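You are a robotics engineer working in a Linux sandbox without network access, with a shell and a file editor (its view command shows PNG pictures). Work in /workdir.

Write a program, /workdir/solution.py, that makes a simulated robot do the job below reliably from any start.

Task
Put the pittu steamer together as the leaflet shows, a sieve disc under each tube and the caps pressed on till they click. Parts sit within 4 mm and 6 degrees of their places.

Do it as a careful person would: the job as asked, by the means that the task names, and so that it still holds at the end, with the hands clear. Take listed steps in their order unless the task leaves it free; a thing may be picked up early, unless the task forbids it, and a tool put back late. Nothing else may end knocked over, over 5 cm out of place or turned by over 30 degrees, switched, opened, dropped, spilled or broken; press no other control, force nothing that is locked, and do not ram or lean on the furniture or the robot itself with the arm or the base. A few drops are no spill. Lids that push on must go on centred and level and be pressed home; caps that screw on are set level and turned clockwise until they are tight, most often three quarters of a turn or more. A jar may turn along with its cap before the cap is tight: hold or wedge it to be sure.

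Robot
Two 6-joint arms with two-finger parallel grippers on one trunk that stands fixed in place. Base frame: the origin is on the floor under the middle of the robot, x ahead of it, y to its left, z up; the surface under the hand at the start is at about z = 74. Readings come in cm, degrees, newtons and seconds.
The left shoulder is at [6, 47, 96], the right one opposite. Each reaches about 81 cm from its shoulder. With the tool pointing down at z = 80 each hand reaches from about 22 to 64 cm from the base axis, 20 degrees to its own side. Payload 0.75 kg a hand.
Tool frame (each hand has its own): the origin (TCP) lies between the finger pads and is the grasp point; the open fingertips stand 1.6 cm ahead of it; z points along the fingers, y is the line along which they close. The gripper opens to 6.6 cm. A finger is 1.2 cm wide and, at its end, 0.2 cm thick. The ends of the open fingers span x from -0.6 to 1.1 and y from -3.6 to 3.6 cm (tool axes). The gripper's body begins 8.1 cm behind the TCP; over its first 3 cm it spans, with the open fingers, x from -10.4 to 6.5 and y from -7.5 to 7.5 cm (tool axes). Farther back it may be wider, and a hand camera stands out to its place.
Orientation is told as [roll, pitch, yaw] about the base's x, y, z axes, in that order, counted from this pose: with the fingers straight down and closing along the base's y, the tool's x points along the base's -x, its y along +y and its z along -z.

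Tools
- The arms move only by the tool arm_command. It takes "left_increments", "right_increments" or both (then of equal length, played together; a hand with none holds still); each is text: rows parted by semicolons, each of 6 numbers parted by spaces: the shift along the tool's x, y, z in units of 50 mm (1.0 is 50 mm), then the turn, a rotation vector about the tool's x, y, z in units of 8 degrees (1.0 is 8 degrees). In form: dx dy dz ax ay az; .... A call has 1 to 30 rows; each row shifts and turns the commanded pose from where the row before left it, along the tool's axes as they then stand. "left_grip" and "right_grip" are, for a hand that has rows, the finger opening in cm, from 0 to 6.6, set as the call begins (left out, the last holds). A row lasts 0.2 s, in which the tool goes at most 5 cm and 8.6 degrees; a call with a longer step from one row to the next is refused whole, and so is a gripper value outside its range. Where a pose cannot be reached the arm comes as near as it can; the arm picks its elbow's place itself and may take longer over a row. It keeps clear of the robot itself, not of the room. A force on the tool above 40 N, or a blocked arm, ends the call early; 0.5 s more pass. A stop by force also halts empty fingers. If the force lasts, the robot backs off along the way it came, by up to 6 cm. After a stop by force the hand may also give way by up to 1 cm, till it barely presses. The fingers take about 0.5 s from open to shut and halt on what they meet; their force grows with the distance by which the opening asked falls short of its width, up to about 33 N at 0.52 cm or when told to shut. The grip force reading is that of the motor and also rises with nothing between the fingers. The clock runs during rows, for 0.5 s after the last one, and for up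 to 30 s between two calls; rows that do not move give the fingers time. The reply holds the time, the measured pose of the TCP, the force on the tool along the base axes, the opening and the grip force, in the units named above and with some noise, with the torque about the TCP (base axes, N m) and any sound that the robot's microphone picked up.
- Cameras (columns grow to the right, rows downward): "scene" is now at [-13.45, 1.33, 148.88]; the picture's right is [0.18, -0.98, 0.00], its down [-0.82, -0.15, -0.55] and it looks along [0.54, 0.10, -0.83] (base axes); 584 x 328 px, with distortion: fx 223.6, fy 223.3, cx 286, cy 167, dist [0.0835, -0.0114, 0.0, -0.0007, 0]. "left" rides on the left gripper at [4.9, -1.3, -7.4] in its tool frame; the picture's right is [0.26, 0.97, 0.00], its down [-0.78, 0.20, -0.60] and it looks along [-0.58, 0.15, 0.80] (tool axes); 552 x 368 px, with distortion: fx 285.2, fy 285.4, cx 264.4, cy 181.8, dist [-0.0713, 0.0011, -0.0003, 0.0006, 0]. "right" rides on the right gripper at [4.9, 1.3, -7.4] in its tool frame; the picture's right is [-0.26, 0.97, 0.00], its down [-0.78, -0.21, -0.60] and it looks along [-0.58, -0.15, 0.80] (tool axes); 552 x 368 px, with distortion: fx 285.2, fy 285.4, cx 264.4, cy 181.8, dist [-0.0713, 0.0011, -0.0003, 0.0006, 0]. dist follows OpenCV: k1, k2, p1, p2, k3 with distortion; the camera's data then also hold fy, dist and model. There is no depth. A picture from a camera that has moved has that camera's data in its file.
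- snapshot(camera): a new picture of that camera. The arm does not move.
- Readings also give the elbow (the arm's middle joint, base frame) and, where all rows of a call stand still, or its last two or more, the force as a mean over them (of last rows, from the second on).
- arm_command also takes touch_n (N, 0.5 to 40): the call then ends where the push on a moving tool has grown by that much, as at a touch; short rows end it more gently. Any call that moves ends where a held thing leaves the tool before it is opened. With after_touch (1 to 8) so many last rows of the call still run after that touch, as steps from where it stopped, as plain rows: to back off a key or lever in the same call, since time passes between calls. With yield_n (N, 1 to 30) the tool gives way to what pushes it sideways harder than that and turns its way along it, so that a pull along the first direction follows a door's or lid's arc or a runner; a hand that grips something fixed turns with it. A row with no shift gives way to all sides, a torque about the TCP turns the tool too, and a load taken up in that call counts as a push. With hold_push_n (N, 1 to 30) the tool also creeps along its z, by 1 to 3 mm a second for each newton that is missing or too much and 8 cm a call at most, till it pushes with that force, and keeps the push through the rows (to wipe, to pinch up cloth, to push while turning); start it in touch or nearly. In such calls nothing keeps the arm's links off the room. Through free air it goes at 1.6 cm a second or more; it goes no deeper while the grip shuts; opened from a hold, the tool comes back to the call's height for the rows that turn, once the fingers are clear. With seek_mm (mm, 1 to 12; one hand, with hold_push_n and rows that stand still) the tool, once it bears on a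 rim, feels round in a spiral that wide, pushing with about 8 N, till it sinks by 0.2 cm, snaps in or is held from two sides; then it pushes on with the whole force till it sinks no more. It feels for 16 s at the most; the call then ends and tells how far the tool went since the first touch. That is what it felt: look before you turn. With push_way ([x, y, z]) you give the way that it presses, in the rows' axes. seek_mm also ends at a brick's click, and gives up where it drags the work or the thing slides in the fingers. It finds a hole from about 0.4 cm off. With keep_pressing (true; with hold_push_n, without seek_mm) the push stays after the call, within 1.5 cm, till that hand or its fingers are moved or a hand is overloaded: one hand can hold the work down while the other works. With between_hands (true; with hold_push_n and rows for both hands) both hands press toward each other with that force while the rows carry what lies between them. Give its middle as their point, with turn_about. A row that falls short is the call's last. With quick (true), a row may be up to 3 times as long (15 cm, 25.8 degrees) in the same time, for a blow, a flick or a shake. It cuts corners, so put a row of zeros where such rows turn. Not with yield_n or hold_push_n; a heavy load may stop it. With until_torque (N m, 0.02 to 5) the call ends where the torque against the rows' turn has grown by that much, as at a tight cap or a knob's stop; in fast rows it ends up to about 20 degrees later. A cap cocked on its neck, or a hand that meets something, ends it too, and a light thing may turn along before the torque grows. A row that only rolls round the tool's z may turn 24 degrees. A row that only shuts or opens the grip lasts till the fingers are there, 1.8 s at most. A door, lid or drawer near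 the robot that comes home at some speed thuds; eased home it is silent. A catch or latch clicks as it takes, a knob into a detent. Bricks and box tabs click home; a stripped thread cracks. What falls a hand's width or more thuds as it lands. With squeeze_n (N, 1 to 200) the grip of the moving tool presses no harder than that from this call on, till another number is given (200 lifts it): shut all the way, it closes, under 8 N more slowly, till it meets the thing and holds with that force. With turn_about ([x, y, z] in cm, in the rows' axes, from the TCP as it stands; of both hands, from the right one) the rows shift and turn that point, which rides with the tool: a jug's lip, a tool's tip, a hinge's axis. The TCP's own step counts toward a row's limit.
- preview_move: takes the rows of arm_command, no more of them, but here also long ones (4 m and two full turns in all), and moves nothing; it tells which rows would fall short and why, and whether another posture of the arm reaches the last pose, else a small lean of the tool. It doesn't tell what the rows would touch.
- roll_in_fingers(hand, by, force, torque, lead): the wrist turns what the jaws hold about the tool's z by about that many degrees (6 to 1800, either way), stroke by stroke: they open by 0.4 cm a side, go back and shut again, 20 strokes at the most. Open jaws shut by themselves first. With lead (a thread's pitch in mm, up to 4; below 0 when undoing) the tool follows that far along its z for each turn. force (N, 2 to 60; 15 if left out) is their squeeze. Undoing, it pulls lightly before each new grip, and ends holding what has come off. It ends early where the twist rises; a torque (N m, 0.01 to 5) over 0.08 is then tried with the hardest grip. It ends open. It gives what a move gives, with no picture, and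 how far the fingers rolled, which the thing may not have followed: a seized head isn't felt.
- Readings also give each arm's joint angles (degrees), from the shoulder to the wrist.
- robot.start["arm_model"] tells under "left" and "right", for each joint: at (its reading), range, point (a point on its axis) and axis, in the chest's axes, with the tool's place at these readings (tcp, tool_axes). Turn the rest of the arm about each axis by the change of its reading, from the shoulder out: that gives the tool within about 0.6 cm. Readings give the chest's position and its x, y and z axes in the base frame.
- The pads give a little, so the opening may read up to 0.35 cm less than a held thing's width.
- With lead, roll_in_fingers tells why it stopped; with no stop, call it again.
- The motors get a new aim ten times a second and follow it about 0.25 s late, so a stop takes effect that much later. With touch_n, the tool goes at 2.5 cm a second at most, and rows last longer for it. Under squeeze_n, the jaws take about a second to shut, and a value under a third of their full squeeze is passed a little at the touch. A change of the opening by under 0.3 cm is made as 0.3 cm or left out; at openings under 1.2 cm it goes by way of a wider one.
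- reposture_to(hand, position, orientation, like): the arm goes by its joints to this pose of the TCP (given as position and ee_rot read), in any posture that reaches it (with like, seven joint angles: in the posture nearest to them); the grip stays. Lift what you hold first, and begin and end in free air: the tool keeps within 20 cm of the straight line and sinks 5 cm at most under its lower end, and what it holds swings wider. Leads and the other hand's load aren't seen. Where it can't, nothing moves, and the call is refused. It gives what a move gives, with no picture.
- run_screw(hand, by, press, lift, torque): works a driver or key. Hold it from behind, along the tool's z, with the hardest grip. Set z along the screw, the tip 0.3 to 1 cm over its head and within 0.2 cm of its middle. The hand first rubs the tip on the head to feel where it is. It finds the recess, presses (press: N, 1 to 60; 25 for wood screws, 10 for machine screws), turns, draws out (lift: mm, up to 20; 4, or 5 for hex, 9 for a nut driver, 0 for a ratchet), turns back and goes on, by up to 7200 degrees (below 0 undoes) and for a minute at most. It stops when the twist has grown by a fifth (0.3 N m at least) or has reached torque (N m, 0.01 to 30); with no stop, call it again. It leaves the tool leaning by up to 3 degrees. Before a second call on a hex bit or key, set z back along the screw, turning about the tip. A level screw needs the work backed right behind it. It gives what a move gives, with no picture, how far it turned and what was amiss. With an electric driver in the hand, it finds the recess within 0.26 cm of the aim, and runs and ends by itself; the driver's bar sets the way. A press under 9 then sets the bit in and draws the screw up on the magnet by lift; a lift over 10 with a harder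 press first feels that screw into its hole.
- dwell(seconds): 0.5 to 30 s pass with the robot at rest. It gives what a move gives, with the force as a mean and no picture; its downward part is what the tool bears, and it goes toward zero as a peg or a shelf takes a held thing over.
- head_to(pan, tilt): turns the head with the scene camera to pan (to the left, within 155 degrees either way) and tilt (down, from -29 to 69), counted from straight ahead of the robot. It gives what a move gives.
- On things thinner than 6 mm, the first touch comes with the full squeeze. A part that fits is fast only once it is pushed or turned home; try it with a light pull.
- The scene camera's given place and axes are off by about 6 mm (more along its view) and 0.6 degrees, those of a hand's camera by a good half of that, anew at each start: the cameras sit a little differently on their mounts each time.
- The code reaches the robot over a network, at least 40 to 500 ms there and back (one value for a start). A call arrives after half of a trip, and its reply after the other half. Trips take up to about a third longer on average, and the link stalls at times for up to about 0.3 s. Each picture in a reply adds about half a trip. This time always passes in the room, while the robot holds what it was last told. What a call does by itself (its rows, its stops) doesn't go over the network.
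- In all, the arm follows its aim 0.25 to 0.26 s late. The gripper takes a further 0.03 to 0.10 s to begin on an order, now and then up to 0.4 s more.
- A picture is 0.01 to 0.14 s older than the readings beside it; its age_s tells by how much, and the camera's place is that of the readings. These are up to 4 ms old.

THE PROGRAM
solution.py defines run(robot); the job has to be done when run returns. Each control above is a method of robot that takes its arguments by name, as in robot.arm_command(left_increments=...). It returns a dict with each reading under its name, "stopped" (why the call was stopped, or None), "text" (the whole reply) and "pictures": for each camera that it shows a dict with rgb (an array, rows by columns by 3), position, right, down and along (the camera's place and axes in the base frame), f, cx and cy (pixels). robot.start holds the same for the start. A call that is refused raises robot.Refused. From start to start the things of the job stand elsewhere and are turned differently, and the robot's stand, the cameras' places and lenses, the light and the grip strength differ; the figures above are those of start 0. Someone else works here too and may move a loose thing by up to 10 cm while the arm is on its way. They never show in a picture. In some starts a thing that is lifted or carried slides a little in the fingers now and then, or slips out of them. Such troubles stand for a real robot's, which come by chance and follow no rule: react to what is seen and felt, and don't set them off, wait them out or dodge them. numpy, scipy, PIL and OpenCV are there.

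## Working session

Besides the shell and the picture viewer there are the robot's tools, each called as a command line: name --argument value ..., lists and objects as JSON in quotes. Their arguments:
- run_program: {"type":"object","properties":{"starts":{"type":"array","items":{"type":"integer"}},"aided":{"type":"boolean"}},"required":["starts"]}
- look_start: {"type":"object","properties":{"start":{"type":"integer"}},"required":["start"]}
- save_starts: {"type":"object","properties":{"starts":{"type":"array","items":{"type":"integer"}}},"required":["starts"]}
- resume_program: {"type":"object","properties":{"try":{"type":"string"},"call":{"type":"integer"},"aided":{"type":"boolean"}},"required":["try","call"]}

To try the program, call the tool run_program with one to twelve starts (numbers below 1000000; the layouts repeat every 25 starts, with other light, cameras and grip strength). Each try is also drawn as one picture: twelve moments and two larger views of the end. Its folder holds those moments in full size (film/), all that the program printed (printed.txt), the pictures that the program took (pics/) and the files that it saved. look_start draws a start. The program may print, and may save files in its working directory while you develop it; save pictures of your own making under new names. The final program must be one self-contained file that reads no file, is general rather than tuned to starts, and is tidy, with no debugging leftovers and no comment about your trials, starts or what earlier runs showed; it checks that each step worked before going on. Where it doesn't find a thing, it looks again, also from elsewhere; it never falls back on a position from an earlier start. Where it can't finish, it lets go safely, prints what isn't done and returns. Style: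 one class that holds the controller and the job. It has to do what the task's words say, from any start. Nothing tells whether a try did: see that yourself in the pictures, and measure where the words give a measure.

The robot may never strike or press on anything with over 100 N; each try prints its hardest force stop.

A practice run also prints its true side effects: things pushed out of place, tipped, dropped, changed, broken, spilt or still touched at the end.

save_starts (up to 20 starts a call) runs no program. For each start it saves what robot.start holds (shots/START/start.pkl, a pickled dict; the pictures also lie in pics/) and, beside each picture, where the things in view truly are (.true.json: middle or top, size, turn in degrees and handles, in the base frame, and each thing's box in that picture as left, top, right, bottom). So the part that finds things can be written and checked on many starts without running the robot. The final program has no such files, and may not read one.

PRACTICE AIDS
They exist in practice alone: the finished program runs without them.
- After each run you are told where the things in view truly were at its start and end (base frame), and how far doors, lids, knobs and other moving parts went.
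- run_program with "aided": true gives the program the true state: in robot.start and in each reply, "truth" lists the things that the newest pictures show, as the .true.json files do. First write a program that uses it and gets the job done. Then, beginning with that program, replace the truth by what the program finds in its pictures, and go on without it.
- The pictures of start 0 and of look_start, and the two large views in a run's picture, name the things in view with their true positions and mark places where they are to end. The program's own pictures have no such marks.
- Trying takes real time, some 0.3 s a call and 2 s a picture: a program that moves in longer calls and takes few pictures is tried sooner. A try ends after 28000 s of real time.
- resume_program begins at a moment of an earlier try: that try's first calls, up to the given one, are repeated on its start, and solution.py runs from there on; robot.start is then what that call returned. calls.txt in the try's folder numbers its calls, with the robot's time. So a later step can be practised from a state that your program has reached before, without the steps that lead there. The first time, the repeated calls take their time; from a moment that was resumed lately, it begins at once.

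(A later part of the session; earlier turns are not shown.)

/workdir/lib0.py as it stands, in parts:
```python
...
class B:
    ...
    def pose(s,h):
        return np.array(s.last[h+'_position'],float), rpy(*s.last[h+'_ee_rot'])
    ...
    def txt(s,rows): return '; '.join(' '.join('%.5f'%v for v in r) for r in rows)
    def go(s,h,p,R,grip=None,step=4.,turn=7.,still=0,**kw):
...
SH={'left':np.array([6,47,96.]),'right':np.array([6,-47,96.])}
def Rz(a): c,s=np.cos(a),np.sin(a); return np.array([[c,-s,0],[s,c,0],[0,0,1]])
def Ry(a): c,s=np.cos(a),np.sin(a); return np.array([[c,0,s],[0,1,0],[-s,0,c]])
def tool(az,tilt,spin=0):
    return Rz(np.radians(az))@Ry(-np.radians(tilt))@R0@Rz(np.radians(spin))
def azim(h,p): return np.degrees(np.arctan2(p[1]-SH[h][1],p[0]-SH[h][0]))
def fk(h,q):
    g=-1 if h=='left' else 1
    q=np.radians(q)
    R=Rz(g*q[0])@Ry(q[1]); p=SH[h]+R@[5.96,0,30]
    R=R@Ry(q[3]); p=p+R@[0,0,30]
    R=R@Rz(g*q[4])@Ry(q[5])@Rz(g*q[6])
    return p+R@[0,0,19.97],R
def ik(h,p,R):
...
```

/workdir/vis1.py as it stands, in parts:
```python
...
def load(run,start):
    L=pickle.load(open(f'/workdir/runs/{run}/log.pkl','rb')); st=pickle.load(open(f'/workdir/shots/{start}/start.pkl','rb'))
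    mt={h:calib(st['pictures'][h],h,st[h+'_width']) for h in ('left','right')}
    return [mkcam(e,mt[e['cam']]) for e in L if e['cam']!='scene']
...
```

View /workdir/tmp/v.png

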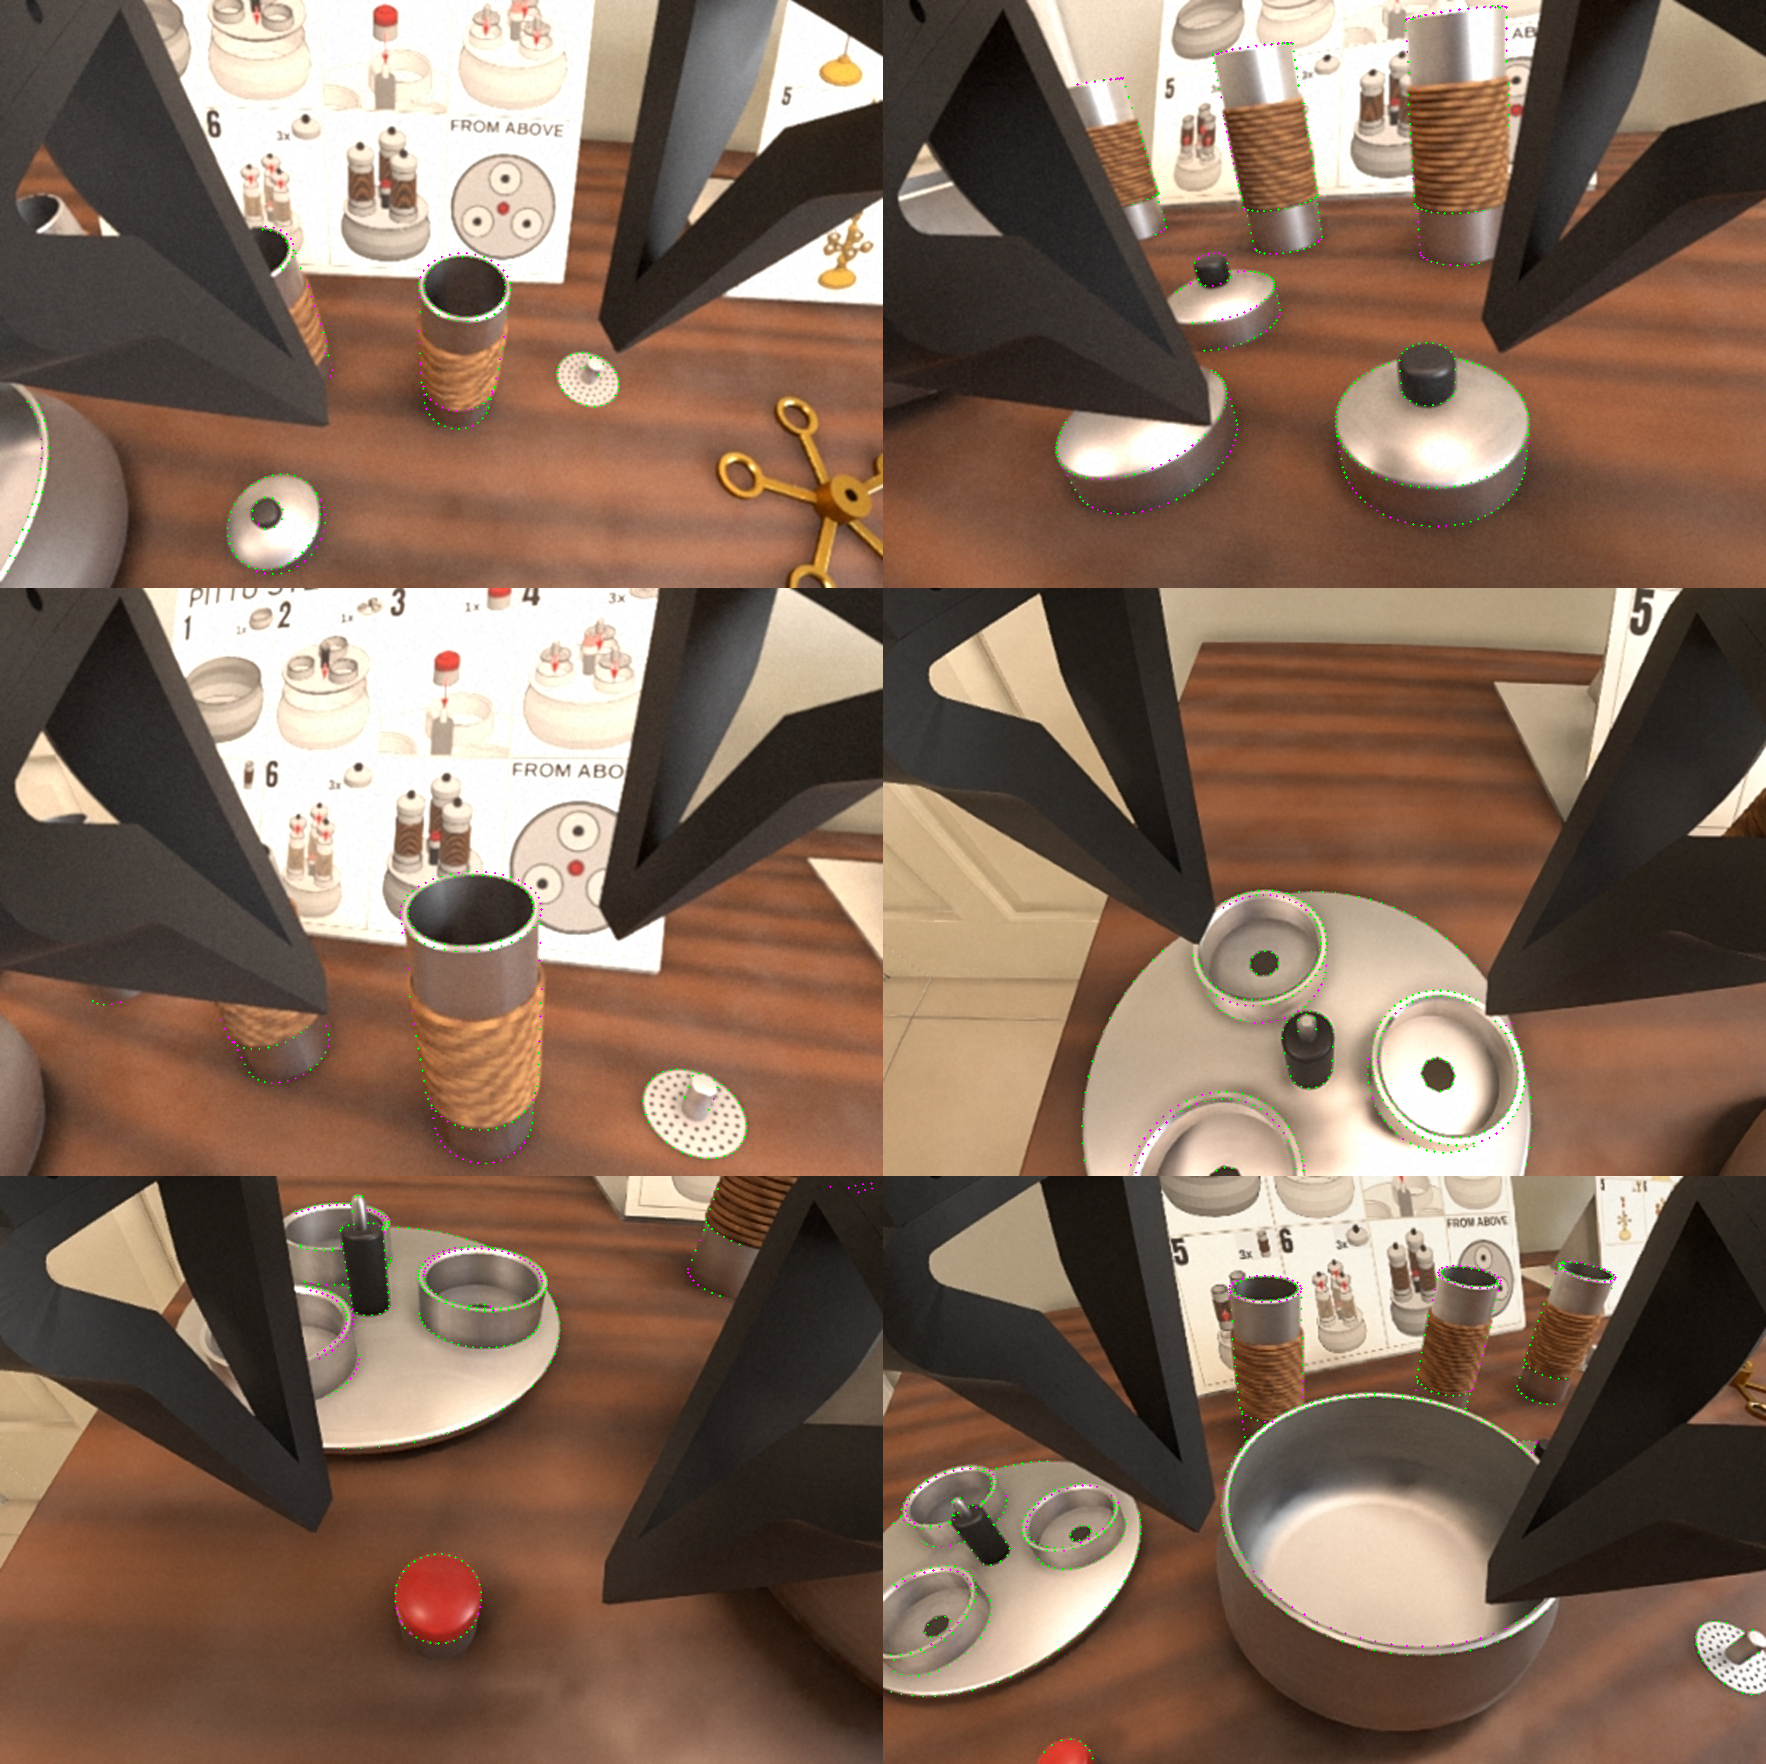

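```bash
cd /workdir; cat > tmp/b.py <<'E'
import sys;sys.path.insert(0,'/workdir')
from vis1 import *
from lib0 import ik,fk
np.set_printoptions(suppress=True,linewidth=200,precision=2)
C,D=pickle.load(open(sys.argv[1],'rb'))
for c in C:
    dR=Rot.from_rotvec(np.radians(c.dd[3:])).as_matrix()
    tR=dR@c.tR; tp=c.p+c.dd[:3]+dR@(c.tp-c.p)
    q=ik(c.h,tp,tR); q0=ik(c.h,c.tp,c.tR); J=[0,1,3,4,5,6]
    print('%-6s'%c.name,c.h[0],c.q[J].round(0),'dq',(q-q0)[J],'tcp',tp-c.tp,'rot(tool)',c.tR.T@c.dd[3:],'ikerr %.2f'%abs(q0-c.q).max())
E
python3 tmp/b.py tmp/C.pkl
```

```text
p0     r [38. 30. 63.  0. 87. 19.] dq [ 2.38 -1.08  1.89 -4.5  -3.11  5.35] tcp [-0.05  0.64  0.02] rot(tool) [ 3.26 -3.85  2.61] ikerr 0.18
cap1   r [42. 29. 90.  0. 60. 22.] dq [ 2.72 -0.26  0.75 -4.97 -2.6   6.04] tcp [-0.11  0.93 -0.06] rot(tool) [ 2.8  -3.75  0.71] ikerr 0.16
cap2   r [ 43.  29. 101.  -3.  40.  16.] dq [ 2.82 -0.09  0.5  -5.47 -2.44  6.61] tcp [-0.36  1.29  0.09] rot(tool) [ 1.95 -3.04 -0.45] ikerr 0.38
cap3   r [ 46.  23. 118. -25.  16.  38.] dq [ 3.02  0.1   0.29 -8.71 -1.92 10.06] tcp [-0.95  1.87  0.24] rot(tool) [-0.93 -2.56 -1.11] ikerr 0.73
x1     r [ 44.  16. 102.  -3.  53.  16.] dq [ 2.84 -0.29  0.74 -5.16 -2.62  6.31] tcp [-0.15  1.01  0.1 ] rot(tool) [ 2.58 -3.42  0.3 ] ikerr 0.08
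disc0  r [ 40.   0. 122.   0.  57.  10.] dq [ 2.99 -0.49  0.58 -4.49 -2.26  5.96] tcp [0.14 0.64 0.07] rot(tool) [ 3.05 -3.    0.46] ikerr 0.13
disc1  r [ 40.  13. 128.   0.  38.  10.] dq [ 3.08 -0.27  0.46 -4.62 -2.2   6.18] tcp [-0.12  0.94  0.04] rot(tool) [ 2.1  -2.61 -0.62] ikerr 0.17
disc2  r [ 44.   9. 144. -35.   8.  48.] dq [  3.84  -0.18   0.31 -10.93  -1.34  13.24] tcp [-1.08  1.8   0.23] rot(tool) [-1.69 -1.73 -1.19] ikerr 1.28
disc3  r [ 37.  22. 110.   2.  63.   6.] dq [ 2.71 -0.22  0.44 -4.3  -2.1   5.42] tcp [ 0.17  0.53 -0.18] rot(tool) [ 4.09 -2.51  0.73] ikerr 0.17
tube0  r [33. 16. 88. -0. 68.  3.] dq [ 2.48 -0.57  0.94 -4.76 -2.43  5.6 ] tcp [0.08 0.67 0.13] rot(tool) [ 3.66 -2.59  1.21] ikerr 0.12
tube1  r [33. 26. 86. -1. 48.  4.] dq [ 2.63 -0.22  0.71 -5.79 -2.46  6.95] tcp [-0.15  1.15  0.16] rot(tool) [ 2.96 -2.5   0.49] ikerr 0.16
tube2  r [32. 46. 48. -0. 76.  3.] dq [ 2.33 -1.53  3.34 -5.07 -4.1   5.79] tcp [-0.15  0.76 -0.04] rot(tool) [ 4.16 -2.83  2.05] ikerr 0.15
lid1   l [16. 31. 72.  1. 77.  1.] dq [-0.04 -1.25  2.05  0.73 -2.55 -1.01] tcp [-0.04 -0.2   0.05] rot(tool) [ 0.72 -1.74  0.78] ikerr 0.15
lid2   l [16. 35. 76.  1. 69.  1.] dq [-0.02 -1.15  2.1   0.68 -2.76 -1.03] tcp [-0.03 -0.19 -0.  ] rot(tool) [ 0.64 -1.81  0.73] ikerr 0.11
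lid3   l [ 16.  20. 108.   0.  32.   1.] dq [ 0.24 -0.99  1.7  -0.09 -2.57 -0.17] tcp [-0.13 -0.15  0.21] rot(tool) [ 0.08 -1.86  0.47] ikerr 0.14
lid4   l [ 16.  25.  87.   1.  69. -44.] dq [ 0.04 -1.23  1.94  0.61 -2.5  -1.62] tcp [-0.11 -0.2   0.04] rot(tool) [-0.85 -1.66  1.41] ikerr 0.12
val0   l [ 26.  14. 108.   1.  58.  11.] dq [ 0.22 -1.04  1.62  0.61 -2.51 -1.53] tcp [-0.14 -0.28 -0.02] rot(tool) [ 0.83 -1.8   1.41] ikerr 0.16
val1   l [ 26.  24. 113.   1.  43.  11.] dq [ 0.05 -0.83  1.57  0.95 -2.58 -1.97] tcp [-0.11 -0.21  0.  ] rot(tool) [ 0.93 -1.7   1.3 ] ikerr 0.17
val2   l [ 31.  19. 134. -59.   7.  73.] dq [ 0.14 -0.88  1.3   1.32 -2.07 -2.23] tcp [-0.73 -0.42  0.15] rot(tool) [ 1.98 -0.05  1.09] ikerr 1.39
x2     l [ 28.   6. 105.   1.  70.  12.] dq [ 0.29 -1.1   1.56  0.56 -2.3  -1.46] tcp [-0.17 -0.32 -0.05] rot(tool) [ 0.86 -1.71  1.53] ikerr 0.16
pot1   l [43. 32. 55.  1. 94.  4.] dq [ 0.25 -1.47  2.66  0.58 -3.1  -1.64] tcp [-0.21 -0.38 -0.08] rot(tool) [ 0.66 -1.88  1.89] ikerr 0.12
pot2   l [ 42.   9. 108.   0.  54.   2.] dq [ 0.41 -0.85  1.41  0.39 -2.45 -1.38] tcp [-0.2  -0.35  0.  ] rot(tool) [ 0.43 -1.88  1.54] ikerr 0.11
pot3   l [ 34.  -2. 146.  31.  14. -44.] dq [ 0.3  -0.71  1.27  2.2  -2.45 -3.24] tcp [0.04 0.14 0.12] rot(tool) [-1.16 -1.51  1.3 ] ikerr 0.55
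```

```bash
cd /workdir; cat > tmp/c.py <<'E'
import sys;sys.path.insert(0,'/workdir')
from vis1 import *
from lib0 import ik,fk,Rz,Ry,SH
np.set_printoptions(suppress=True,linewidth=200,precision=2)
C,D=pickle.load(open(sys.argv[1],'rb'))
J=[0,1,3,4,5,6]
def grav(h,q):
    # torque by potential derivative, rough masses
    def U(q):
        g=-1 if h=='left' else 1; q=np.radians(q)
        R=Rz(g*q[0])@Ry(q[1]); u=.79*(R@[2,0,20.7])[2]; p=R@[5.96,0,30]
        R=R@Ry(q[3]); u+=.32*(p+R@[0,0,10.6])[2]+.41*(p+R@[0,0,25])[2]; p=p+R@[0,0,30]
        R=R@Rz(g*q[4])@Ry(q[5]); u+=.115*(p+R@[0,0,4.7])[2]; R=R@Rz(g*q[6]); u+=.6*(p+R@[-1.5,0,9.5])[2]
        return u*.0981
    return np.array([-(U(q+np.eye(7)[j]*.01)-U(q))/np.radians(.01) for j in J])
for h in ('left','right'):
    cs=[c for c in C if c.h==h]
    if not cs: continue
    for c in cs: c.q0=ik(h,c.tp,c.tR); c.tau=grav(h,c.q0)
    for mode in (0,1,2):
        def res(x,full=False):
            o=[]
            for c in cs:
                q=c.q0.copy(); q[J]+=x[:6]+(mode>0)*x[12:18]*c.tau+(mode>1)*x[18:24]*np.tanh(c.tau/.02)
                p,R=fk(h,q); mp=c.tR.T@(c.p-c.tp)+x[6:9]; mR=Rot.from_rotvec(np.radians(x[9:12])).as_matrix()@c.tR.T@c.R
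                dR=Rot.from_rotvec(np.radians(c.dd[3:])).as_matrix()
                pt=np.array([0,0,15.]); a=p+R@(mp+mR@pt); b=c.p+c.dd[:3]+dR@c.R@pt
                o.append(np.r_[(a-b)*10,np.degrees(Rot.from_matrix(R@mR@(dR@c.R).T).as_rotvec())])
            o=np.array(o)
            return o if full else np.r_[(o*[1,1,1,3,3,3]).ravel(),x[:6]/5,x[6:9]/.08,x[9:12]/.35,x[12:18]/1,x[18:]/.5]
        x=least_squares(res,np.zeros(24),loss='soft_l1').x; o=res(x,True)
        print(h,mode,'off',x[:6],'mount',x[6:12],'flex',x[12:18],'bl',x[18:],'\n   rms mm,deg',np.sqrt((o**2).mean(0)))
    if len(sys.argv)>2:
        for c,r in zip(cs,o): print('%-6s'%c.name,c.q[J].round(0),r,c.tau)
E
python3 tmp/c.py tmp/C.pkl 1
```

```text
left 0 off [ 0.06 -0.78  1.21  0.61 -2.03 -1.55] mount [ 0.1  -0.05  0.03  0.04 -0.17  0.06] flex [0. 0. 0. 0. 0. 0.] bl [0. 0. 0. 0. 0. 0.] 
   rms mm,deg [0.56 1.18 0.63 0.09 0.14 0.4 ]
left 1 off [ 0.05 -1.24  1.3   0.61 -2.05 -1.56] mount [ 0.09 -0.05  0.06  0.03 -0.11  0.06] flex [-0.    0.06 -0.    0.18 -0.16  0.  ] bl [0. 0. 0. 0. 0. 0.] 
   rms mm,deg [0.42 1.15 0.4  0.09 0.13 0.4 ]
left 2 off [ 0.07 -1.21  1.28  0.6  -2.01 -1.55] mount [ 0.08 -0.04  0.06  0.04 -0.16  0.05] flex [ 0.    0.06  0.    0.01 -0.18  0.  ] bl [ 0.   -0.01  0.01  0.11 -0.02  0.05] 
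   rms mm,deg [0.45 1.11 0.41 0.1  0.12 0.4 ]
lid1   [16. 31. 72.  1. 77.  1.] [ 0.56 -1.65 -0.58  0.13 -0.   -0.75] [-0.    7.33  3.44 -0.01  0.08  0.  ]
lid2   [16. 35. 76.  1. 69.  1.] [ 0.28 -1.65  0.16  0.1   0.08 -0.71] [-0.    7.5   3.3  -0.01  0.09  0.  ]
lid3   [ 16.  20. 108.   0.  32.   1.] [ 0.25 -1.2  -0.04 -0.05  0.06 -0.74] [-0.    5.95  2.96  0.    0.28  0.  ]
lid4   [ 16.  25.  87.   1.  69. -44.] [ 0.58 -0.12 -0.51  0.    0.13 -0.07] [-0.    6.61  3.26 -0.07  0.06  0.  ]
val0   [ 26.  14. 108.   1.  58.  11.] [-0.18  0.31  0.04  0.    0.11  0.09] [-0.    5.37  2.98  0.01  0.08  0.  ]
val1   [ 26.  24. 113.   1.  43.  11.] [-0.14  0.17  0.91  0.17 -0.04  0.12] [-0.    5.73  2.46  0.01  0.09  0.  ]
val2   [ 31.  19. 134. -59.   7.  73.] [ 0.22 -0.04  0.11 -0.11 -0.24  0.1 ] [-0.    4.76  1.91  0.04  0.09  0.  ]
x2     [ 28.   6. 105.   1.  70.  12.] [ 0.16  0.34 -0.3  -0.09  0.05  0.11] [-0.    4.92  3.28  0.01  0.07  0.  ]
pot1   [43. 32. 55.  1. 94.  4.] [1.07 0.35 0.48 0.11 0.2  0.2 ] [-0.    7.48  3.52 -0.    0.08  0.  ]
pot2   [ 42.   9. 108.   0.  54.   2.] [-0.03  1.66  0.27 -0.12  0.16  0.21] [-0.    5.13  3.27  0.    0.19  0.  ]
pot3   [ 34.  -2. 146.  31.  14. -44.] [-0.44  1.88  0.13  0.07  0.02  0.18] [-0.    3.14  2.36 -0.06  0.24  0.  ]
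right 0 off [ 1.78 -0.   -0.01 -4.54 -2.06  4.9 ] mount [ 0.38  0.55  0.01  0.11 -0.09 -0.07] flex [0. 0. 0. 0. 0. 0.] bl [0. 0. 0. 0. 0. 0.] 
   rms mm,deg [0.71 1.14 0.62 0.14 0.17 0.19]
right 1 off [ 1.76 -0.35  0.05 -4.51 -2.08  4.86] mount [ 0.36  0.56  0.03  0.15 -0.03 -0.07] flex [ 0.    0.04  0.02 -0.02 -0.38  0.  ] bl [0. 0. 0. 0. 0. 0.] 
   rms mm,deg [0.69 1.1  0.39 0.15 0.19 0.19]
right 2 off [ 1.76 -0.36  0.06 -4.5  -2.09  4.86] mount [ 0.36  0.56  0.03  0.15 -0.02 -0.07] flex [-0.    0.04  0.01 -0.   -0.45  0.  ] bl [ 0.   -0.    0.   -0.02  0.02  0.02] 
   rms mm,deg [0.67 1.09 0.39 0.15 0.19 0.19]
p0     [38. 30. 63.  0. 87. 19.] [ 1.16  1.86 -0.5  -0.35  0.12 -0.14] [-0.    7.33  3.52  0.03  0.08  0.  ]
cap1   [42. 29. 90.  0. 60. 22.] [0.51 0.46 0.55 0.01 0.22 0.02] [-0.    6.82  3.09  0.03  0.09  0.  ]
cap2   [ 43.  29. 101.  -3.  40.  16.] [-0.   -0.69  0.21  0.08  0.15  0.04] [-0.    6.55  2.83  0.03  0.19  0.  ]
cap3   [ 46.  23. 118. -25.  16.  38.] [-0.28 -0.29 -0.02  0.15  0.21  0.16] [-0.    5.67  2.48  0.06  0.26  0.  ]
x1     [ 44.  16. 102.  -3.  53.  16.] [ 0.2  -0.42  0.25 -0.05  0.18  0.01] [-0.    5.79  3.21  0.04  0.18  0.  ]
disc0  [ 40.   0. 122.   0.  57.  10.] [ 0.56 -1.03 -0.16 -0.2  -0.13 -0.07] [-0.    4.03  3.    0.01  0.09  0.  ]
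disc1  [ 40.  13. 128.   0.  38.  10.] [ 0.8  -1.1   0.19 -0.04 -0.2  -0.04] [-0.    4.55  2.26  0.01  0.1   0.  ]
disc2  [ 44.   9. 144. -35.   8.  48.] [ 1.16 -0.7  -0.49  0.19 -0.06  0.18] [-0.    3.74  1.82  0.03  0.2   0.  ]
disc3  [ 37.  22. 110.   2.  63.   6.] [ 0.07 -0.68  0.79  0.02 -0.27 -0.18] [-0.    5.62  2.5  -0.01 -0.07  0.  ]
tube0  [33. 16. 88. -0. 68.  3.] [-0.28  0.55 -0.43 -0.03 -0.06 -0.04] [-0.    6.09  3.52  0.01  0.18  0.  ]
tube1  [33. 26. 86. -1. 48.  4.] [-1.15  0.71 -0.03  0.22  0.08  0.55] [-0.    6.98  3.48  0.01  0.29  0.  ]
tube2  [32. 46. 48. -0. 76.  3.] [ 0.15  2.43  0.23 -0.01  0.36  0.17] [-0.    8.51  3.63  0.01  0.19  0.  ]
```

```bash
cd /workdir; cat lib0.py > solution.py; cat >> solution.py <<'E'
def run(robot):
    np.set_printoptions(suppress=True,linewidth=200,precision=2)
    b=B(robot); h='left'
    b.go('right',[30,-35,105],tool(0,0))
    P=np.array([43,12,92.]); R=tool(azim(h,P),10)
    b.go(h,P+[0,0,10],R); b.go(h,P,R)
    def rep(tag):
        q=np.array(b.last[h+'_joint angles']); p,Q=b.pose(h)
        print(tag,'err',(p-b.cmd[h][0])*10,'dq',(ik(h,p,Q)-ik(h,*b.cmd[h]))[[0,1,3,4,5,6]],'F',b.last[h+'_ft_force'],'t',b.last['t'])
    def path(pts,**kw):
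        rows=[]
        for p,Q in pts:
            rows+=b.rows(b.cmd[h],(p,Q),n=1); b.cmd[h]=(p,Q)
        b.last=robot.arm_command(**{h+'_increments':b.txt(rows)},**kw)
    q0=ik(h,P,R)
    for k in range(3): path([(P,R)]*3); rep('still')
    for d in ([2,0,0],[-2,0,0],[0,2,0],[0,-2,0],[0,0,2],[0,0,-2]):
        path([(P+d,R)]*3+[(P,R)]*3); rep('from %s'%d)
    for amp,n,dec in ((1.5,8,.7),(1.5,12,.8),(1.0,8,.75)):
      for d in ([2,0,0],[0,0,2],[0,-2,-2]):
        pts=[(P+d,R)]*2+[(P,R)]
        for k in range(n): pts.append(fk(h,q0+(-1)**k*amp*dec**k*np.array([1,1,0,1,1,1,1.])))
        path(pts+[(P,R)]*2); rep('dither %s %s'%((amp,n,dec),d))
    for ax in range(3):
        e=np.eye(3)[ax]
        for k in list(range(1,7))+list(range(4,-5,-2)):
            path([(P+e*.1*k,R)]*2); rep('step %d %d pos %s'%(ax,k,(b.pose(h)[0]-P)*10))
    print(robot.dwell(seconds=3)['text'])
E
```

```text
(no output)
```

run_program --starts '[0]'

```text
start 0: the program crashed; ended at 22 s after 13 calls; force stops 0; side effects: none; picture: runs/006_start0/film.png
truly, at the start (base frame, cm): steamer pot middle [42.7, 12.3, 78.4], turned 88.0 degrees; steamer lid middle [54.1, 33.3, 77.0], turned 175.0 degrees; valve weight middle [39.6, 30.1, 75.2], turned 85.0 degrees; sieve disc middle [28.7, -4.8, 75.2], turned 174.0 degrees; pittu tube middle [60.1, 12.6, 80.2], turned -156.0 degrees; sieve disc middle [58.0, -25.6, 75.2], turned -60.0 degrees; pittu tube middle [57.6, -3.3, 80.2], turned 174.0 degrees; sieve disc middle [29.3, -26.9, 75.2], turned -120.0 degrees; pittu tube middle [56.0, -15.5, 80.2], turned 51.0 degrees; tube cap middle [46.5, -4.8, 75.7], turned 79.0 degrees; tube cap middle [38.2, -7.0, 75.7], turned 86.0 degrees; tube cap middle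 [39.9, -16.0, 75.7], turned 33.0 degrees; brass cockerel middle [36.0, -32.9, 77.4], turned -90.0 degrees; ribbed stem middle [34.0, -40.0, 76.1], turned 90.0 degrees; five-armed crown middle [49.1, -41.5, 75.1], turned -90.0 degrees; bulbous stem middle [34.0, -47.0, 76.8], turned 90.0 degrees
truly, at the end (base frame, cm): steamer pot middle [42.7, 12.3, 78.4], turned 88.0 degrees; steamer lid middle [54.1, 33.3, 77.0], turned 175.0 degrees; valve weight middle [39.6, 30.1, 75.2], turned 85.0 degrees; sieve disc middle [28.7, -4.8, 75.2], turned 174.0 degrees; pittu tube middle [60.1, 12.6, 80.2], turned -156.0 degrees; sieve disc middle [58.0, -25.6, 75.2], turned -60.0 degrees; pittu tube middle [57.6, -3.3, 80.2], turned 174.0 degrees; sieve disc middle [29.3, -26.9, 75.2], turned -120.0 degrees; pittu tube middle [56.0, -15.5, 80.2], turned 51.0 degrees; tube cap middle [46.5, -4.8, 75.7], turned 79.0 degrees; tube cap middle [38.2, -7.0, 75.7], turned 86.0 degrees; tube cap middle [39.9, -16.0, 75.7], turned 33.0 degrees; brass cockerel middle [36.0, -32.9, 77.4], turned -90.0 degrees; ribbed stem middle [34.0, -40.0, 76.1], turned 90.0 degrees; bulbous stem middle [34.0, -47.0, 76.8], turned 90.0 degrees; five-armed crown middle [49.1, -41.5, 75.1], turned -90.0 degrees
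go right [ 30. -35. 105.] err [0.13 0.23 0.01] [ 0.7 -0.2 -0.4] F [3.7, 1.7, 1.9] w 6.59 stop None t 2.1 pics [] 0.9
go left [ 43.  12. 102.] err [-0.27  0.13 -0.08] [0.3 0.5 0.2] F [-6.6, 5.4, -2.4] w 6.59 stop None t 4.3 pics [] 0.9
go left [43. 12. 92.] err [-0.04 -0.13  0.57] [-0.4 -0.2  0.1] F [-0.4, -1.4, 2.8] w 6.59 stop None t 5.7 pics [] 0.6
still err [-0.3 -1.5  5.2] dq [ 0.08 -0.45 -0.23  0.18  0.18  0.1 ] F [0.1, -0.1, 1.7] t 7.0
still err [-0.4 -1.4  4.9] dq [ 0.08 -0.4  -0.27  0.18  0.27  0.1 ] F [1.0, -1.0, 2.9] t 8.4
still err [-0.4 -1.1  4.6] dq [ 0.05 -0.42 -0.17  0.19  0.19  0.08] F [-0.6, -0.5, 1.7] t 9.8
from [2, 0, 0] err [ 0.6  0.1 -7.2] dq [-0.19  1.12 -0.54  0.38  0.42 -0.45] F [6.6, -5.9, -0.3] t 11.8
from [-2, 0, 0] err [-3.5 -0.7 -0.3] dq [ 0.28 -0.19  0.34  0.15  0.15  0.31] F [-5.7, 4.1, 0.3] t 13.8
from [0, 2, 0] err [-1.6  2.   0.8] dq [-0.17 -0.35  0.37  0.36  0.27 -0.32] F [-6.1, 6.0, -0.4] t 15.7
from [0, -2, 0] err [-2.1 -3.2 -7.1] dq [ 0.37  1.17 -0.65  0.16  0.47  0.3 ] F [6.2, -6.6, 0.4] t 17.7
from [0, 0, 2] err [-1.5 -3.5  1.6] dq [ 0.34  0.17 -0.59  0.17  0.43  0.17] F [1.6, -3.1, 1.9] t 19.7
from [0, 0, -2] err [ -4.8  -0.1 -10.2] dq [0.32 0.89 0.39 0.19 0.21 0.14] F [-1.5, 0.4, -2.5] t 21.6
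Traceback (most recent call last):
  File "solution.py", line 90, in run
    path(pts+[(P,R)]*2); rep('dither %s %s'%((amp,n,dec),d))
    ~~~~^^^^^^^^^^^^^^^
  File "solution.py", line 81, in path
    b.last=robot.arm_command(**{h+'_increments':b.txt(rows)},**kw)
           ~~~~~~~~~~~~~~~~~^^^^^^^^^^^^^^^^^^^^^^^^^^^^^^^^^^^^^^
Refused: row 5 steps farther than a row can; nothing moved
```

```bash
cd /workdir; head -64 $(ls -d runs/* | tail -1)/printed.txt | cut -c1-170
```

```text
go right [ 30. -35. 105.] err [0.13 0.23 0.01] [ 0.7 -0.2 -0.4] F [3.7, 1.7, 1.9] w 6.59 stop None t 2.1 pics [] 0.9
go left [ 43.  12. 102.] err [-0.27  0.13 -0.08] [0.3 0.5 0.2] F [-6.6, 5.4, -2.4] w 6.59 stop None t 4.3 pics [] 0.9
go left [43. 12. 92.] err [-0.04 -0.13  0.57] [-0.4 -0.2  0.1] F [-0.4, -1.4, 2.8] w 6.59 stop None t 5.7 pics [] 0.6
still err [-0.3 -1.5  5.2] dq [ 0.08 -0.45 -0.23  0.18  0.18  0.1 ] F [0.1, -0.1, 1.7] t 7.0
still err [-0.4 -1.4  4.9] dq [ 0.08 -0.4  -0.27  0.18  0.27  0.1 ] F [1.0, -1.0, 2.9] t 8.4
still err [-0.4 -1.1  4.6] dq [ 0.05 -0.42 -0.17  0.19  0.19  0.08] F [-0.6, -0.5, 1.7] t 9.8
from [2, 0, 0] err [ 0.6  0.1 -7.2] dq [-0.19  1.12 -0.54  0.38  0.42 -0.45] F [6.6, -5.9, -0.3] t 11.8
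from [-2, 0, 0] err [-3.5 -0.7 -0.3] dq [ 0.28 -0.19  0.34  0.15  0.15  0.31] F [-5.7, 4.1, 0.3] t 13.8
from [0, 2, 0] err [-1.6  2.   0.8] dq [-0.17 -0.35  0.37  0.36  0.27 -0.32] F [-6.1, 6.0, -0.4] t 15.7
from [0, -2, 0] err [-2.1 -3.2 -7.1] dq [ 0.37  1.17 -0.65  0.16  0.47  0.3 ] F [6.2, -6.6, 0.4] t 17.7
from [0, 0, 2] err [-1.5 -3.5  1.6] dq [ 0.34  0.17 -0.59  0.17  0.43  0.17] F [1.6, -3.1, 1.9] t 19.7
from [0, 0, -2] err [ -4.8  -0.1 -10.2] dq [0.32 0.89 0.39 0.19 0.21 0.14] F [-1.5, 0.4, -2.5] t 21.6
Traceback (most recent call last):
  File "solution.py", line 90, in run
    path(pts+[(P,R)]*2); rep('dither %s %s'%((amp,n,dec),d))
    ~~~~^^^^^^^^^^^^^^^
  File "solution.py", line 81, in path
    b.last=robot.arm_command(**{h+'_increments':b.txt(rows)},**kw)
           ~~~~~~~~~~~~~~~~~^^^^^^^^^^^^^^^^^^^^^^^^^^^^^^^^^^^^^^
Refused: row 5 steps farther than a row can; nothing moved
```

```bash
cd /workdir; cat > lib1.py <<'E'
from lib0 import *
J=[0,1,3,4,5,6]
BAND=np.array([.27,.75,0,.5,.1,.15,.35])
class C(B):
    def __init__(s,robot):
        super().__init__(robot)
        s.lag={h:np.zeros(7) for h in ('left','right')}; s.band={h:BAND.copy() for h in ('left','right')}
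    def q(s,h): return ik(h,*s.pose(h))
    def mv(s,h,p,R,step=3.,turn=6.,still=1,grip=None,rest=False,**kw):
        p=np.array(p,float); p0,Ra=s.pose(h); q0=s.q(h); b=s.band[h]
        rv=Rot.from_matrix(Ra.T@R).as_rotvec()
        n=max(1,int(np.ceil(max(np.linalg.norm(p-p0)/step,np.degrees(np.linalg.norm(rv))/turn))))
        lag=s.lag[h].copy(); qp=q0; cur=fk(h,q0+lag); rows=[]
        for k in range(1,n+1):
            q=ik(h,p0+(p-p0)*k/n,Ra@Rot.from_rotvec(rv*k/n).as_matrix())
            lag=np.clip(lag+(q-qp)*b/.015,-b,b); qp=q
            nx=fk(h,q+lag); rows+=s.rows(cur,nx,n=1); cur=nx
        rows+=[np.zeros(6)]*still
        while rows:
            a={h+'_increments':s.txt(rows[:30])}
            if grip is not None:a[h+'_grip']=grip
            s.last=s.r.arm_command(**a,**kw); rows=rows[30:]
            if s.last['stopped']: break
        q1=s.q(h); new=np.clip(qp+lag-q1,-b,b)
        moved=(abs(q1-q0)>.06)&(np.sign(q1-q0)==np.sign(lag)); new[moved]=(b*np.sign(lag))[moved]
        s.dbg='dq %s got %s'%((qp-q0)[J].round(2),(q1-qp)[J].round(2))
        s.lag[h]=new; s.cmd[h]=fk(h,q1+new)
        return s.pose(h)[0]-p
E
cat lib0.py > solution.py; tail -n +2 lib1.py >> solution.py; cat >> solution.py <<'E'
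def run(robot):
    np.set_printoptions(suppress=True,linewidth=200,precision=2)
    b=C(robot); h='left'
    b.mv('right',[30,-35,105],tool(0,0))
    P=np.array([43,12,92.]); R=tool(azim(h,P),10)
    print(b.mv(h,P+[0,0,10],R)*10)
    rng=np.random.default_rng(0)
    for k in range(6):
        Q=P+rng.normal(size=3)*[.3,.3,.3]*(1+3*(k%2))
        for i in range(4):
            print(k,i,(b.mv(h,Q,R)*10).round(1),b.dbg,b.last[h+'_ft_force'])
    b.mv(h,P+[0,0,6],R)
    for z in (3,2,1,0,-1,-2,0,1,3):
        print(z,(b.mv(h,P+[0,0,z],R,step=.5)*10).round(1),b.dbg,b.last[h+'_ft_force'])
    for i in range(3):
        b.last=robot.dwell(seconds=2); print((b.pose(h)[0]-P)*10,b.last[h+'_ft_force'])
E
```

```text
(no output)
```

run_program --starts '[0,26]' --aided true

```text
start 0: the program ran to its end; ended at 59 s after 39 calls; force stops 0; side effects: none; picture: runs/007_start0/film.png
truly, at the start (base frame, cm): steamer pot middle [42.7, 12.3, 78.4], turned 88.0 degrees; steamer lid middle [54.1, 33.3, 77.0], turned 175.0 degrees; valve weight middle [39.6, 30.1, 75.2], turned 85.0 degrees; sieve disc middle [28.7, -4.8, 75.2], turned 174.0 degrees; pittu tube middle [60.1, 12.6, 80.2], turned -156.0 degrees; sieve disc middle [58.0, -25.6, 75.2], turned -60.0 degrees; pittu tube middle [57.6, -3.3, 80.2], turned 174.0 degrees; sieve disc middle [29.3, -26.9, 75.2], turned -120.0 degrees; pittu tube middle [56.0, -15.5, 80.2], turned 51.0 degrees; tube cap middle [46.5, -4.8, 75.7], turned 79.0 degrees; tube cap middle [38.2, -7.0, 75.7], turned 86.0 degrees; tube cap middle [39.9, -16.0, 75.7], turned 33.0 degrees; brass cockerel middle [36.0, -32.9, 77.4], turned -90.0 degrees; ribbed stem middle [34.0, -40.0, 76.1], turned 90.0 degrees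; five-armed crown middle [49.1, -41.5, 75.1], turned -90.0 degrees; bulbous stem middle [34.0, -47.0, 76.8], turned 90.0 degrees
truly, at the end (base frame, cm): steamer pot middle [42.7, 12.3, 78.4], turned 88.0 degrees; steamer lid middle [54.1, 33.3, 77.0], turned 175.0 degrees; valve weight middle [39.6, 30.1, 75.2], turned 85.0 degrees; sieve disc middle [28.7, -4.8, 75.2], turned 174.0 degrees; pittu tube middle [60.1, 12.6, 80.2], turned -156.0 degrees; sieve disc middle [58.0, -25.6, 75.2], turned -60.0 degrees; pittu tube middle [57.6, -3.3, 80.2], turned 174.0 degrees; sieve disc middle [29.3, -26.9, 75.2], turned -120.0 degrees; pittu tube middle [56.0, -15.5, 80.2], turned 51.0 degrees; tube cap middle [46.5, -4.8, 75.7], turned 79.0 degrees; tube cap middle [38.2, -7.0, 75.7], turned 86.0 degrees; tube cap middle [39.9, -16.0, 75.7], turned 33.0 degrees; brass cockerel middle [36.0, -32.9, 77.4], turned -90.0 degrees; ribbed stem middle [34.0, -40.0, 76.1], turned 90.0 degrees; bulbous stem middle [34.0, -47.0, 76.8], turned 90.0 degrees; five-armed crown middle [49.1, -41.5, 75.1], turned -90.0 degrees
3 -0.3] dq [-0.16 -0.06 -0.2   0.05  0.16 -0.29] got [-0.21  0.06 -0.06  0.16  0.2  -0.27] [-0.4, -1.0, -2.3]
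3 2 [1.1 0.2 1.3] dq [ 0.21 -0.06  0.06 -0.16 -0.2   0.27] got [-0.06 -0.2   0.11 -0.13 -0.31  0.6 ] [5.1, -5.4, 0.5]
3 3 [-0.2 -0.  -2. ] dq [ 0.06  0.2  -0.11  0.13  0.31 -0.6 ] got [ 0.07  0.34 -0.21 -0.15  0.27 -0.25] [-5.2, 6.5, -0.4]
4 0 [ 0.1 -0.  -0.7] dq [-1.37  0.11  0.32  0.4  -0.84 -1.14] got [-0.04  0.06  0.04  0.12 -0.1  -0.09] [1.5, -1.9, 2.5]
4 1 [0.5 0.5 2.3] dq [ 0.04 -0.06 -0.04 -0.12  0.1   0.09] got [-0.04 -0.26 -0.02 -0.11  0.08  0.02] [1.8, -0.4, -2.1]
4 2 [-0.   0.2 -1.4] dq [ 0.04  0.26  0.02  0.11 -0.08 -0.02] got [-0.05  0.12  0.06  0.1  -0.09  0.01] [-1.3, 1.6, 1.8]
4 3 [ 1.4 -0.7  1.8] dq [ 0.05 -0.12 -0.06 -0.1   0.09 -0.01] got [-0.07  0.11 -0.54  0.07  0.33 -0.39] [1.5, -1.6, -1.9]
5 0 [-0.9 -0.4 -0.7] dq [ 0.74  0.42 -0.33 -0.2   0.01  1.1 ] got [ 0.12  0.03  0.08 -0.06 -0.01  0.36] [-5.1, 6.4, -0.9]
5 1 [-0.3 -0.8 -0.2] dq [-0.12 -0.03 -0.08  0.06  0.01 -0.36] got [ 0.02  0.07 -0.08  0.18  0.   -0.45] [-0.3, -0.9, -3.0]
5 2 [-0.5  0.1  1.5] dq [-0.02 -0.07  0.08 -0.18 -0.    0.45] got [ 0.04 -0.3   0.22 -0.02 -0.12  0.65] [4.0, -4.3, -1.1]
5 3 [-0.1  0.2 -1.4] dq [-0.04  0.3  -0.22  0.02  0.12 -0.65] got [ 0.02  0.1   0.1  -0.08 -0.1  -0.14] [-5.1, 3.8, -0.9]
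3 [ 1.  -0.1 -0.2] dq [ 0.07  1.15  4.19 -0.07 -5.14  0.38] got [-0.02  0.04  0.01 -0.14 -0.24  0.24] [1.7, 0.1, 2.1]
2 [-0.2  0.  -0.9] dq [ 0.02  0.4   1.24  0.14 -1.44 -0.24] got [-0.02  0.08  0.04  0.11 -0.02 -0.06] [0.9, -1.0, 2.8]
1 [-0.4  0.3  0.7] dq [ 0.02  0.42  1.13 -0.11 -1.64  0.06] got [ 0.01 -0.07 -0.04 -0.    0.21  0.02] [0.7, -0.2, 2.4]
0 [ 0.  -0.2  0.6] dq [-0.01  0.62  1.12  0.   -1.84 -0.02] got [ 0.02  0.06 -0.22 -0.01  0.27  0.03] [0.7, 0.4, 2.6]
-1 [ 0.  -0.6 -0.9] dq [-0.02  0.54  1.23  0.01 -1.88 -0.03] got [ 0.05  0.2  -0.16 -0.01  0.06  0.07] [0.6, -0.4, 2.3]
-2 [ 0.  -0.2  0.4] dq [-0.05  0.45  1.1   0.01 -1.65 -0.07] got [ 0.01  0.06 -0.19  0.02  0.23 -0.09] [0.7, -1.0, 1.7]
0 [-0.1  0.5 -1. ] dq [-0.01 -1.3  -1.76 -0.02  2.96  0.09] got [ 0.01 -0.08  0.35 -0.14 -0.37  0.18] [0.4, 1.1, -2.8]
1 [-0.7  1.   1. ] dq [-0.01 -0.46 -1.44  0.14  2.   -0.18] got [-0.01 -0.41  0.5  -0.04 -0.29  0.21] [0.1, -0.1, -2.9]
3 [ 0.3 -1.   1.1] dq [ 0.01 -0.52 -2.91  0.04  3.63 -0.21] got [-0.05  0.14 -0.44  0.3   0.3  -0.54] [0.0, 1.2, -3.2]
[ 0.3 -1.5 32.3] [0.1, -0.8, -2.2]
[ 0.5 -1.6 33.2] [-0.6, -0.3, -1.8]
[ 0.8 -1.8 33.9] [1.0, -1.0, -0.9]

start 26: the program ran to its end; ended at 59 s after 39 calls; force stops 0; side effects: none; picture: runs/007_start26/film.png
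truly, at the start (base frame, cm): steamer pot middle [49.0, 14.5, 78.4], turned 90.0 degrees; steamer lid middle [59.5, 35.8, 77.0], turned 103.0 degrees; valve weight middle [34.6, 23.3, 75.2], turned 106.0 degrees; sieve disc middle [28.6, 12.3, 75.2], turned 98.0 degrees; pittu tube middle [64.7, 0.9, 80.2], turned -162.0 degrees; sieve disc middle [58.7, -7.1, 75.2], turned 113.0 degrees; pittu tube middle [58.2, -21.4, 80.2], turned -4.0 degrees; sieve disc middle [48.5, -2.3, 75.2], turned -38.0 degrees; pittu tube middle [67.2, -15.9, 80.2], turned -63.0 degrees; tube cap middle [64.0, 10.1, 75.7], turned -28.0 degrees; tube cap middle [38.3, -2.2, 75.7], turned 57.0 degrees; tube cap middle [37.8, -19.4, 75.7], turned -93.0 degrees; brass cockerel middle [41.0, -27.9, 77.4], turned -90.0 degrees; ribbed stem middle [39.0, -35.0, 76.1], turned 90.0 degrees; bulbous stem middle [39.0, -42.0, 76.8], turned 90.0 degrees; five-armed crown middle [54.1, -36.5, 75.1], turned -90.0 degrees
truly, at the end (base frame, cm): steamer pot middle [49.0, 14.5, 78.4], turned 90.0 degrees; steamer lid middle [59.5, 35.8, 77.0], turned 103.0 degrees; valve weight middle [34.6, 23.3, 75.2], turned 106.0 degrees; sieve disc middle [28.6, 12.3, 75.2], turned 98.0 degrees; pittu tube middle [64.7, 0.9, 80.2], turned -162.0 degrees; sieve disc middle [58.7, -7.1, 75.2], turned 113.0 degrees; pittu tube middle [58.2, -21.4, 80.2], turned -4.0 degrees; sieve disc middle [48.5, -2.3, 75.2], turned -38.0 degrees; pittu tube middle [67.2, -15.9, 80.2], turned -63.0 degrees; tube cap middle [64.0, 10.1, 75.7], turned -28.0 degrees; tube cap middle [38.3, -2.2, 75.7], turned 57.0 degrees; tube cap middle [37.8, -19.4, 75.7], turned -93.0 degrees; ribbed stem middle [39.0, -35.0, 76.1],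 turned 90.0 degrees; bulbous stem middle [39.0, -42.0, 76.8], turned 90.0 degrees; brass cockerel middle [41.0, -27.9, 77.4], turned -90.0 degrees; five-armed crown middle [54.1, -36.5, 75.1], turned -90.0 degrees
1 2.1 0.7] dq [-0.3   0.13 -0.1  -0.01  0.17  0.09] got [-0.25  0.09 -0.31 -0.25  0.43  0.27] [-4.0, 2.8, 0.6]
3 2 [-1.3 -0.9 -0.4] dq [ 0.25 -0.09  0.31  0.25 -0.43 -0.27] got [ 0.26 -0.02  0.12 -0.24 -0.09  0.18] [6.2, -5.1, -0.5]
3 3 [2.2 0.7 2.5] dq [-0.26  0.02 -0.12  0.24  0.09 -0.18] got [-0.41 -0.01 -0.47  0.5   0.37 -0.52] [-4.2, 3.1, 0.1]
4 0 [-1.1 -0.4 -3. ] dq [-0.89  0.46  0.58 -0.25 -0.93 -0.87] got [ 0.18  0.15  0.34 -0.17 -0.39 -0.22] [0.4, -0.8, 0.9]
4 1 [ 0.2 -1.9  2.6] dq [-0.18 -0.15 -0.34  0.17  0.39  0.22] got [ 0.15 -0.06 -0.39 -0.02  0.15  0.66] [2.6, -2.5, -1.5]
4 2 [ 0.5  3.4 -4.5] dq [-0.15  0.06  0.39  0.02 -0.15 -0.66] got [-0.38  0.14  0.61  0.19 -0.36 -0.45] [0.6, -0.5, 2.1]
4 3 [0.1 0.3 3.6] dq [ 0.38 -0.14 -0.61 -0.19  0.36  0.45] got [ 0.06 -0.42  0.   -0.24  0.12  0.18] [-0.1, -0.5, -2.1]
5 0 [ 0.6 -1.1 -2. ] dq [ 0.61  0.96 -0.88  0.11  0.22  0.54] got [-0.05  0.53 -0.5   0.26  0.27 -0.26] [-3.2, 4.0, 0.6]
5 1 [ 0.4  0.6 -0.2] dq [ 0.05 -0.53  0.5  -0.26 -0.27  0.26] got [-0.01 -0.08  0.18 -0.21 -0.2  -0.  ] [6.2, -5.3, -0.6]
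5 2 [-0.  -0.6 -0.1] dq [ 0.01  0.08 -0.18  0.21  0.2   0.  ] got [ 0.05 -0.04  0.12  0.   -0.27 -0.05] [-5.0, 5.3, -1.3]
5 3 [-0.7  0.1 -0.2] dq [-0.05  0.04 -0.12 -0.    0.27  0.05] got [ 0.06  0.02 -0.02 -0.05  0.2   0.29] [-4.1, 4.1, -0.1]
3 [-2.3 -0.6 -2.7] dq [ 0.18  1.04  4.52 -0.17 -5.66  0.41] got [ 0.23 -0.07  0.63 -0.01 -0.46  0.04] [1.2, 0.3, 2.7]
2 [ 0.  -0.5 -1.3] dq [-0.23  0.51  0.61  0.01 -1.22 -0.04] got [ 0.09  0.06  0.16 -0.15 -0.33  0.26] [0.4, -0.7, 3.1]
1 [ 0.1 -0.5  1.6] dq [-0.09  0.43  1.    0.15 -1.33 -0.26] got [ 0.09 -0.06 -0.2  -0.15  0.16  0.25] [0.1, -1.5, 1.8]
0 [-0.4  0.1 -0.6] dq [-0.09  0.61  1.28  0.15 -1.8  -0.25] got [-0.04  0.15 -0.17  0.19  0.32  0.08] [0.0, -1.2, 0.5]
-1 [ 0.7 -0.6  0.2] dq [ 0.04  0.44  1.18 -0.19 -1.92 -0.08] got [ 0.01 -0.02  0.03 -0.06 -0.31 -0.24] [0.5, -1.0, 2.5]
-2 [-0.6  0.5 -0.6] dq [-0.01  0.67  0.91  0.06 -1.27  0.24] got [ 0.01 -0.05  0.19 -0.   -0.04  0.02] [0.6, -0.9, 2.8]
0 [ 0.3 -0.7  1.8] dq [-0.01 -1.2  -2.14  0.    3.23 -0.02] got [-0.06 -0.09 -0.18  0.27  0.07  0.23] [0.2, -0.2, -2.8]
1 [-1.5 -0.5  0.7] dq [ 0.06 -0.45 -0.91 -0.27  1.56 -0.23] got [ 0.13 -0.05 -0.07  0.08  0.33  0.1 ] [0.0, 0.6, -2.2]
3 [ 1.   1.1 -0.9] dq [-0.13 -0.88 -2.33 -0.08  3.01 -0.1 ] got [-0.12 -0.04  0.24 -0.14 -0.31 -0.35] [0.0, 0.8, -2.0]
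[ 1.3  0.9 30.3] [1.1, -0.8, -1.8]
[ 1.7  0.9 31.2] [0.2, -1.3, -1.8]
[ 1.9  0.8 32. ] [0.2, -0.5, -2.5]
```

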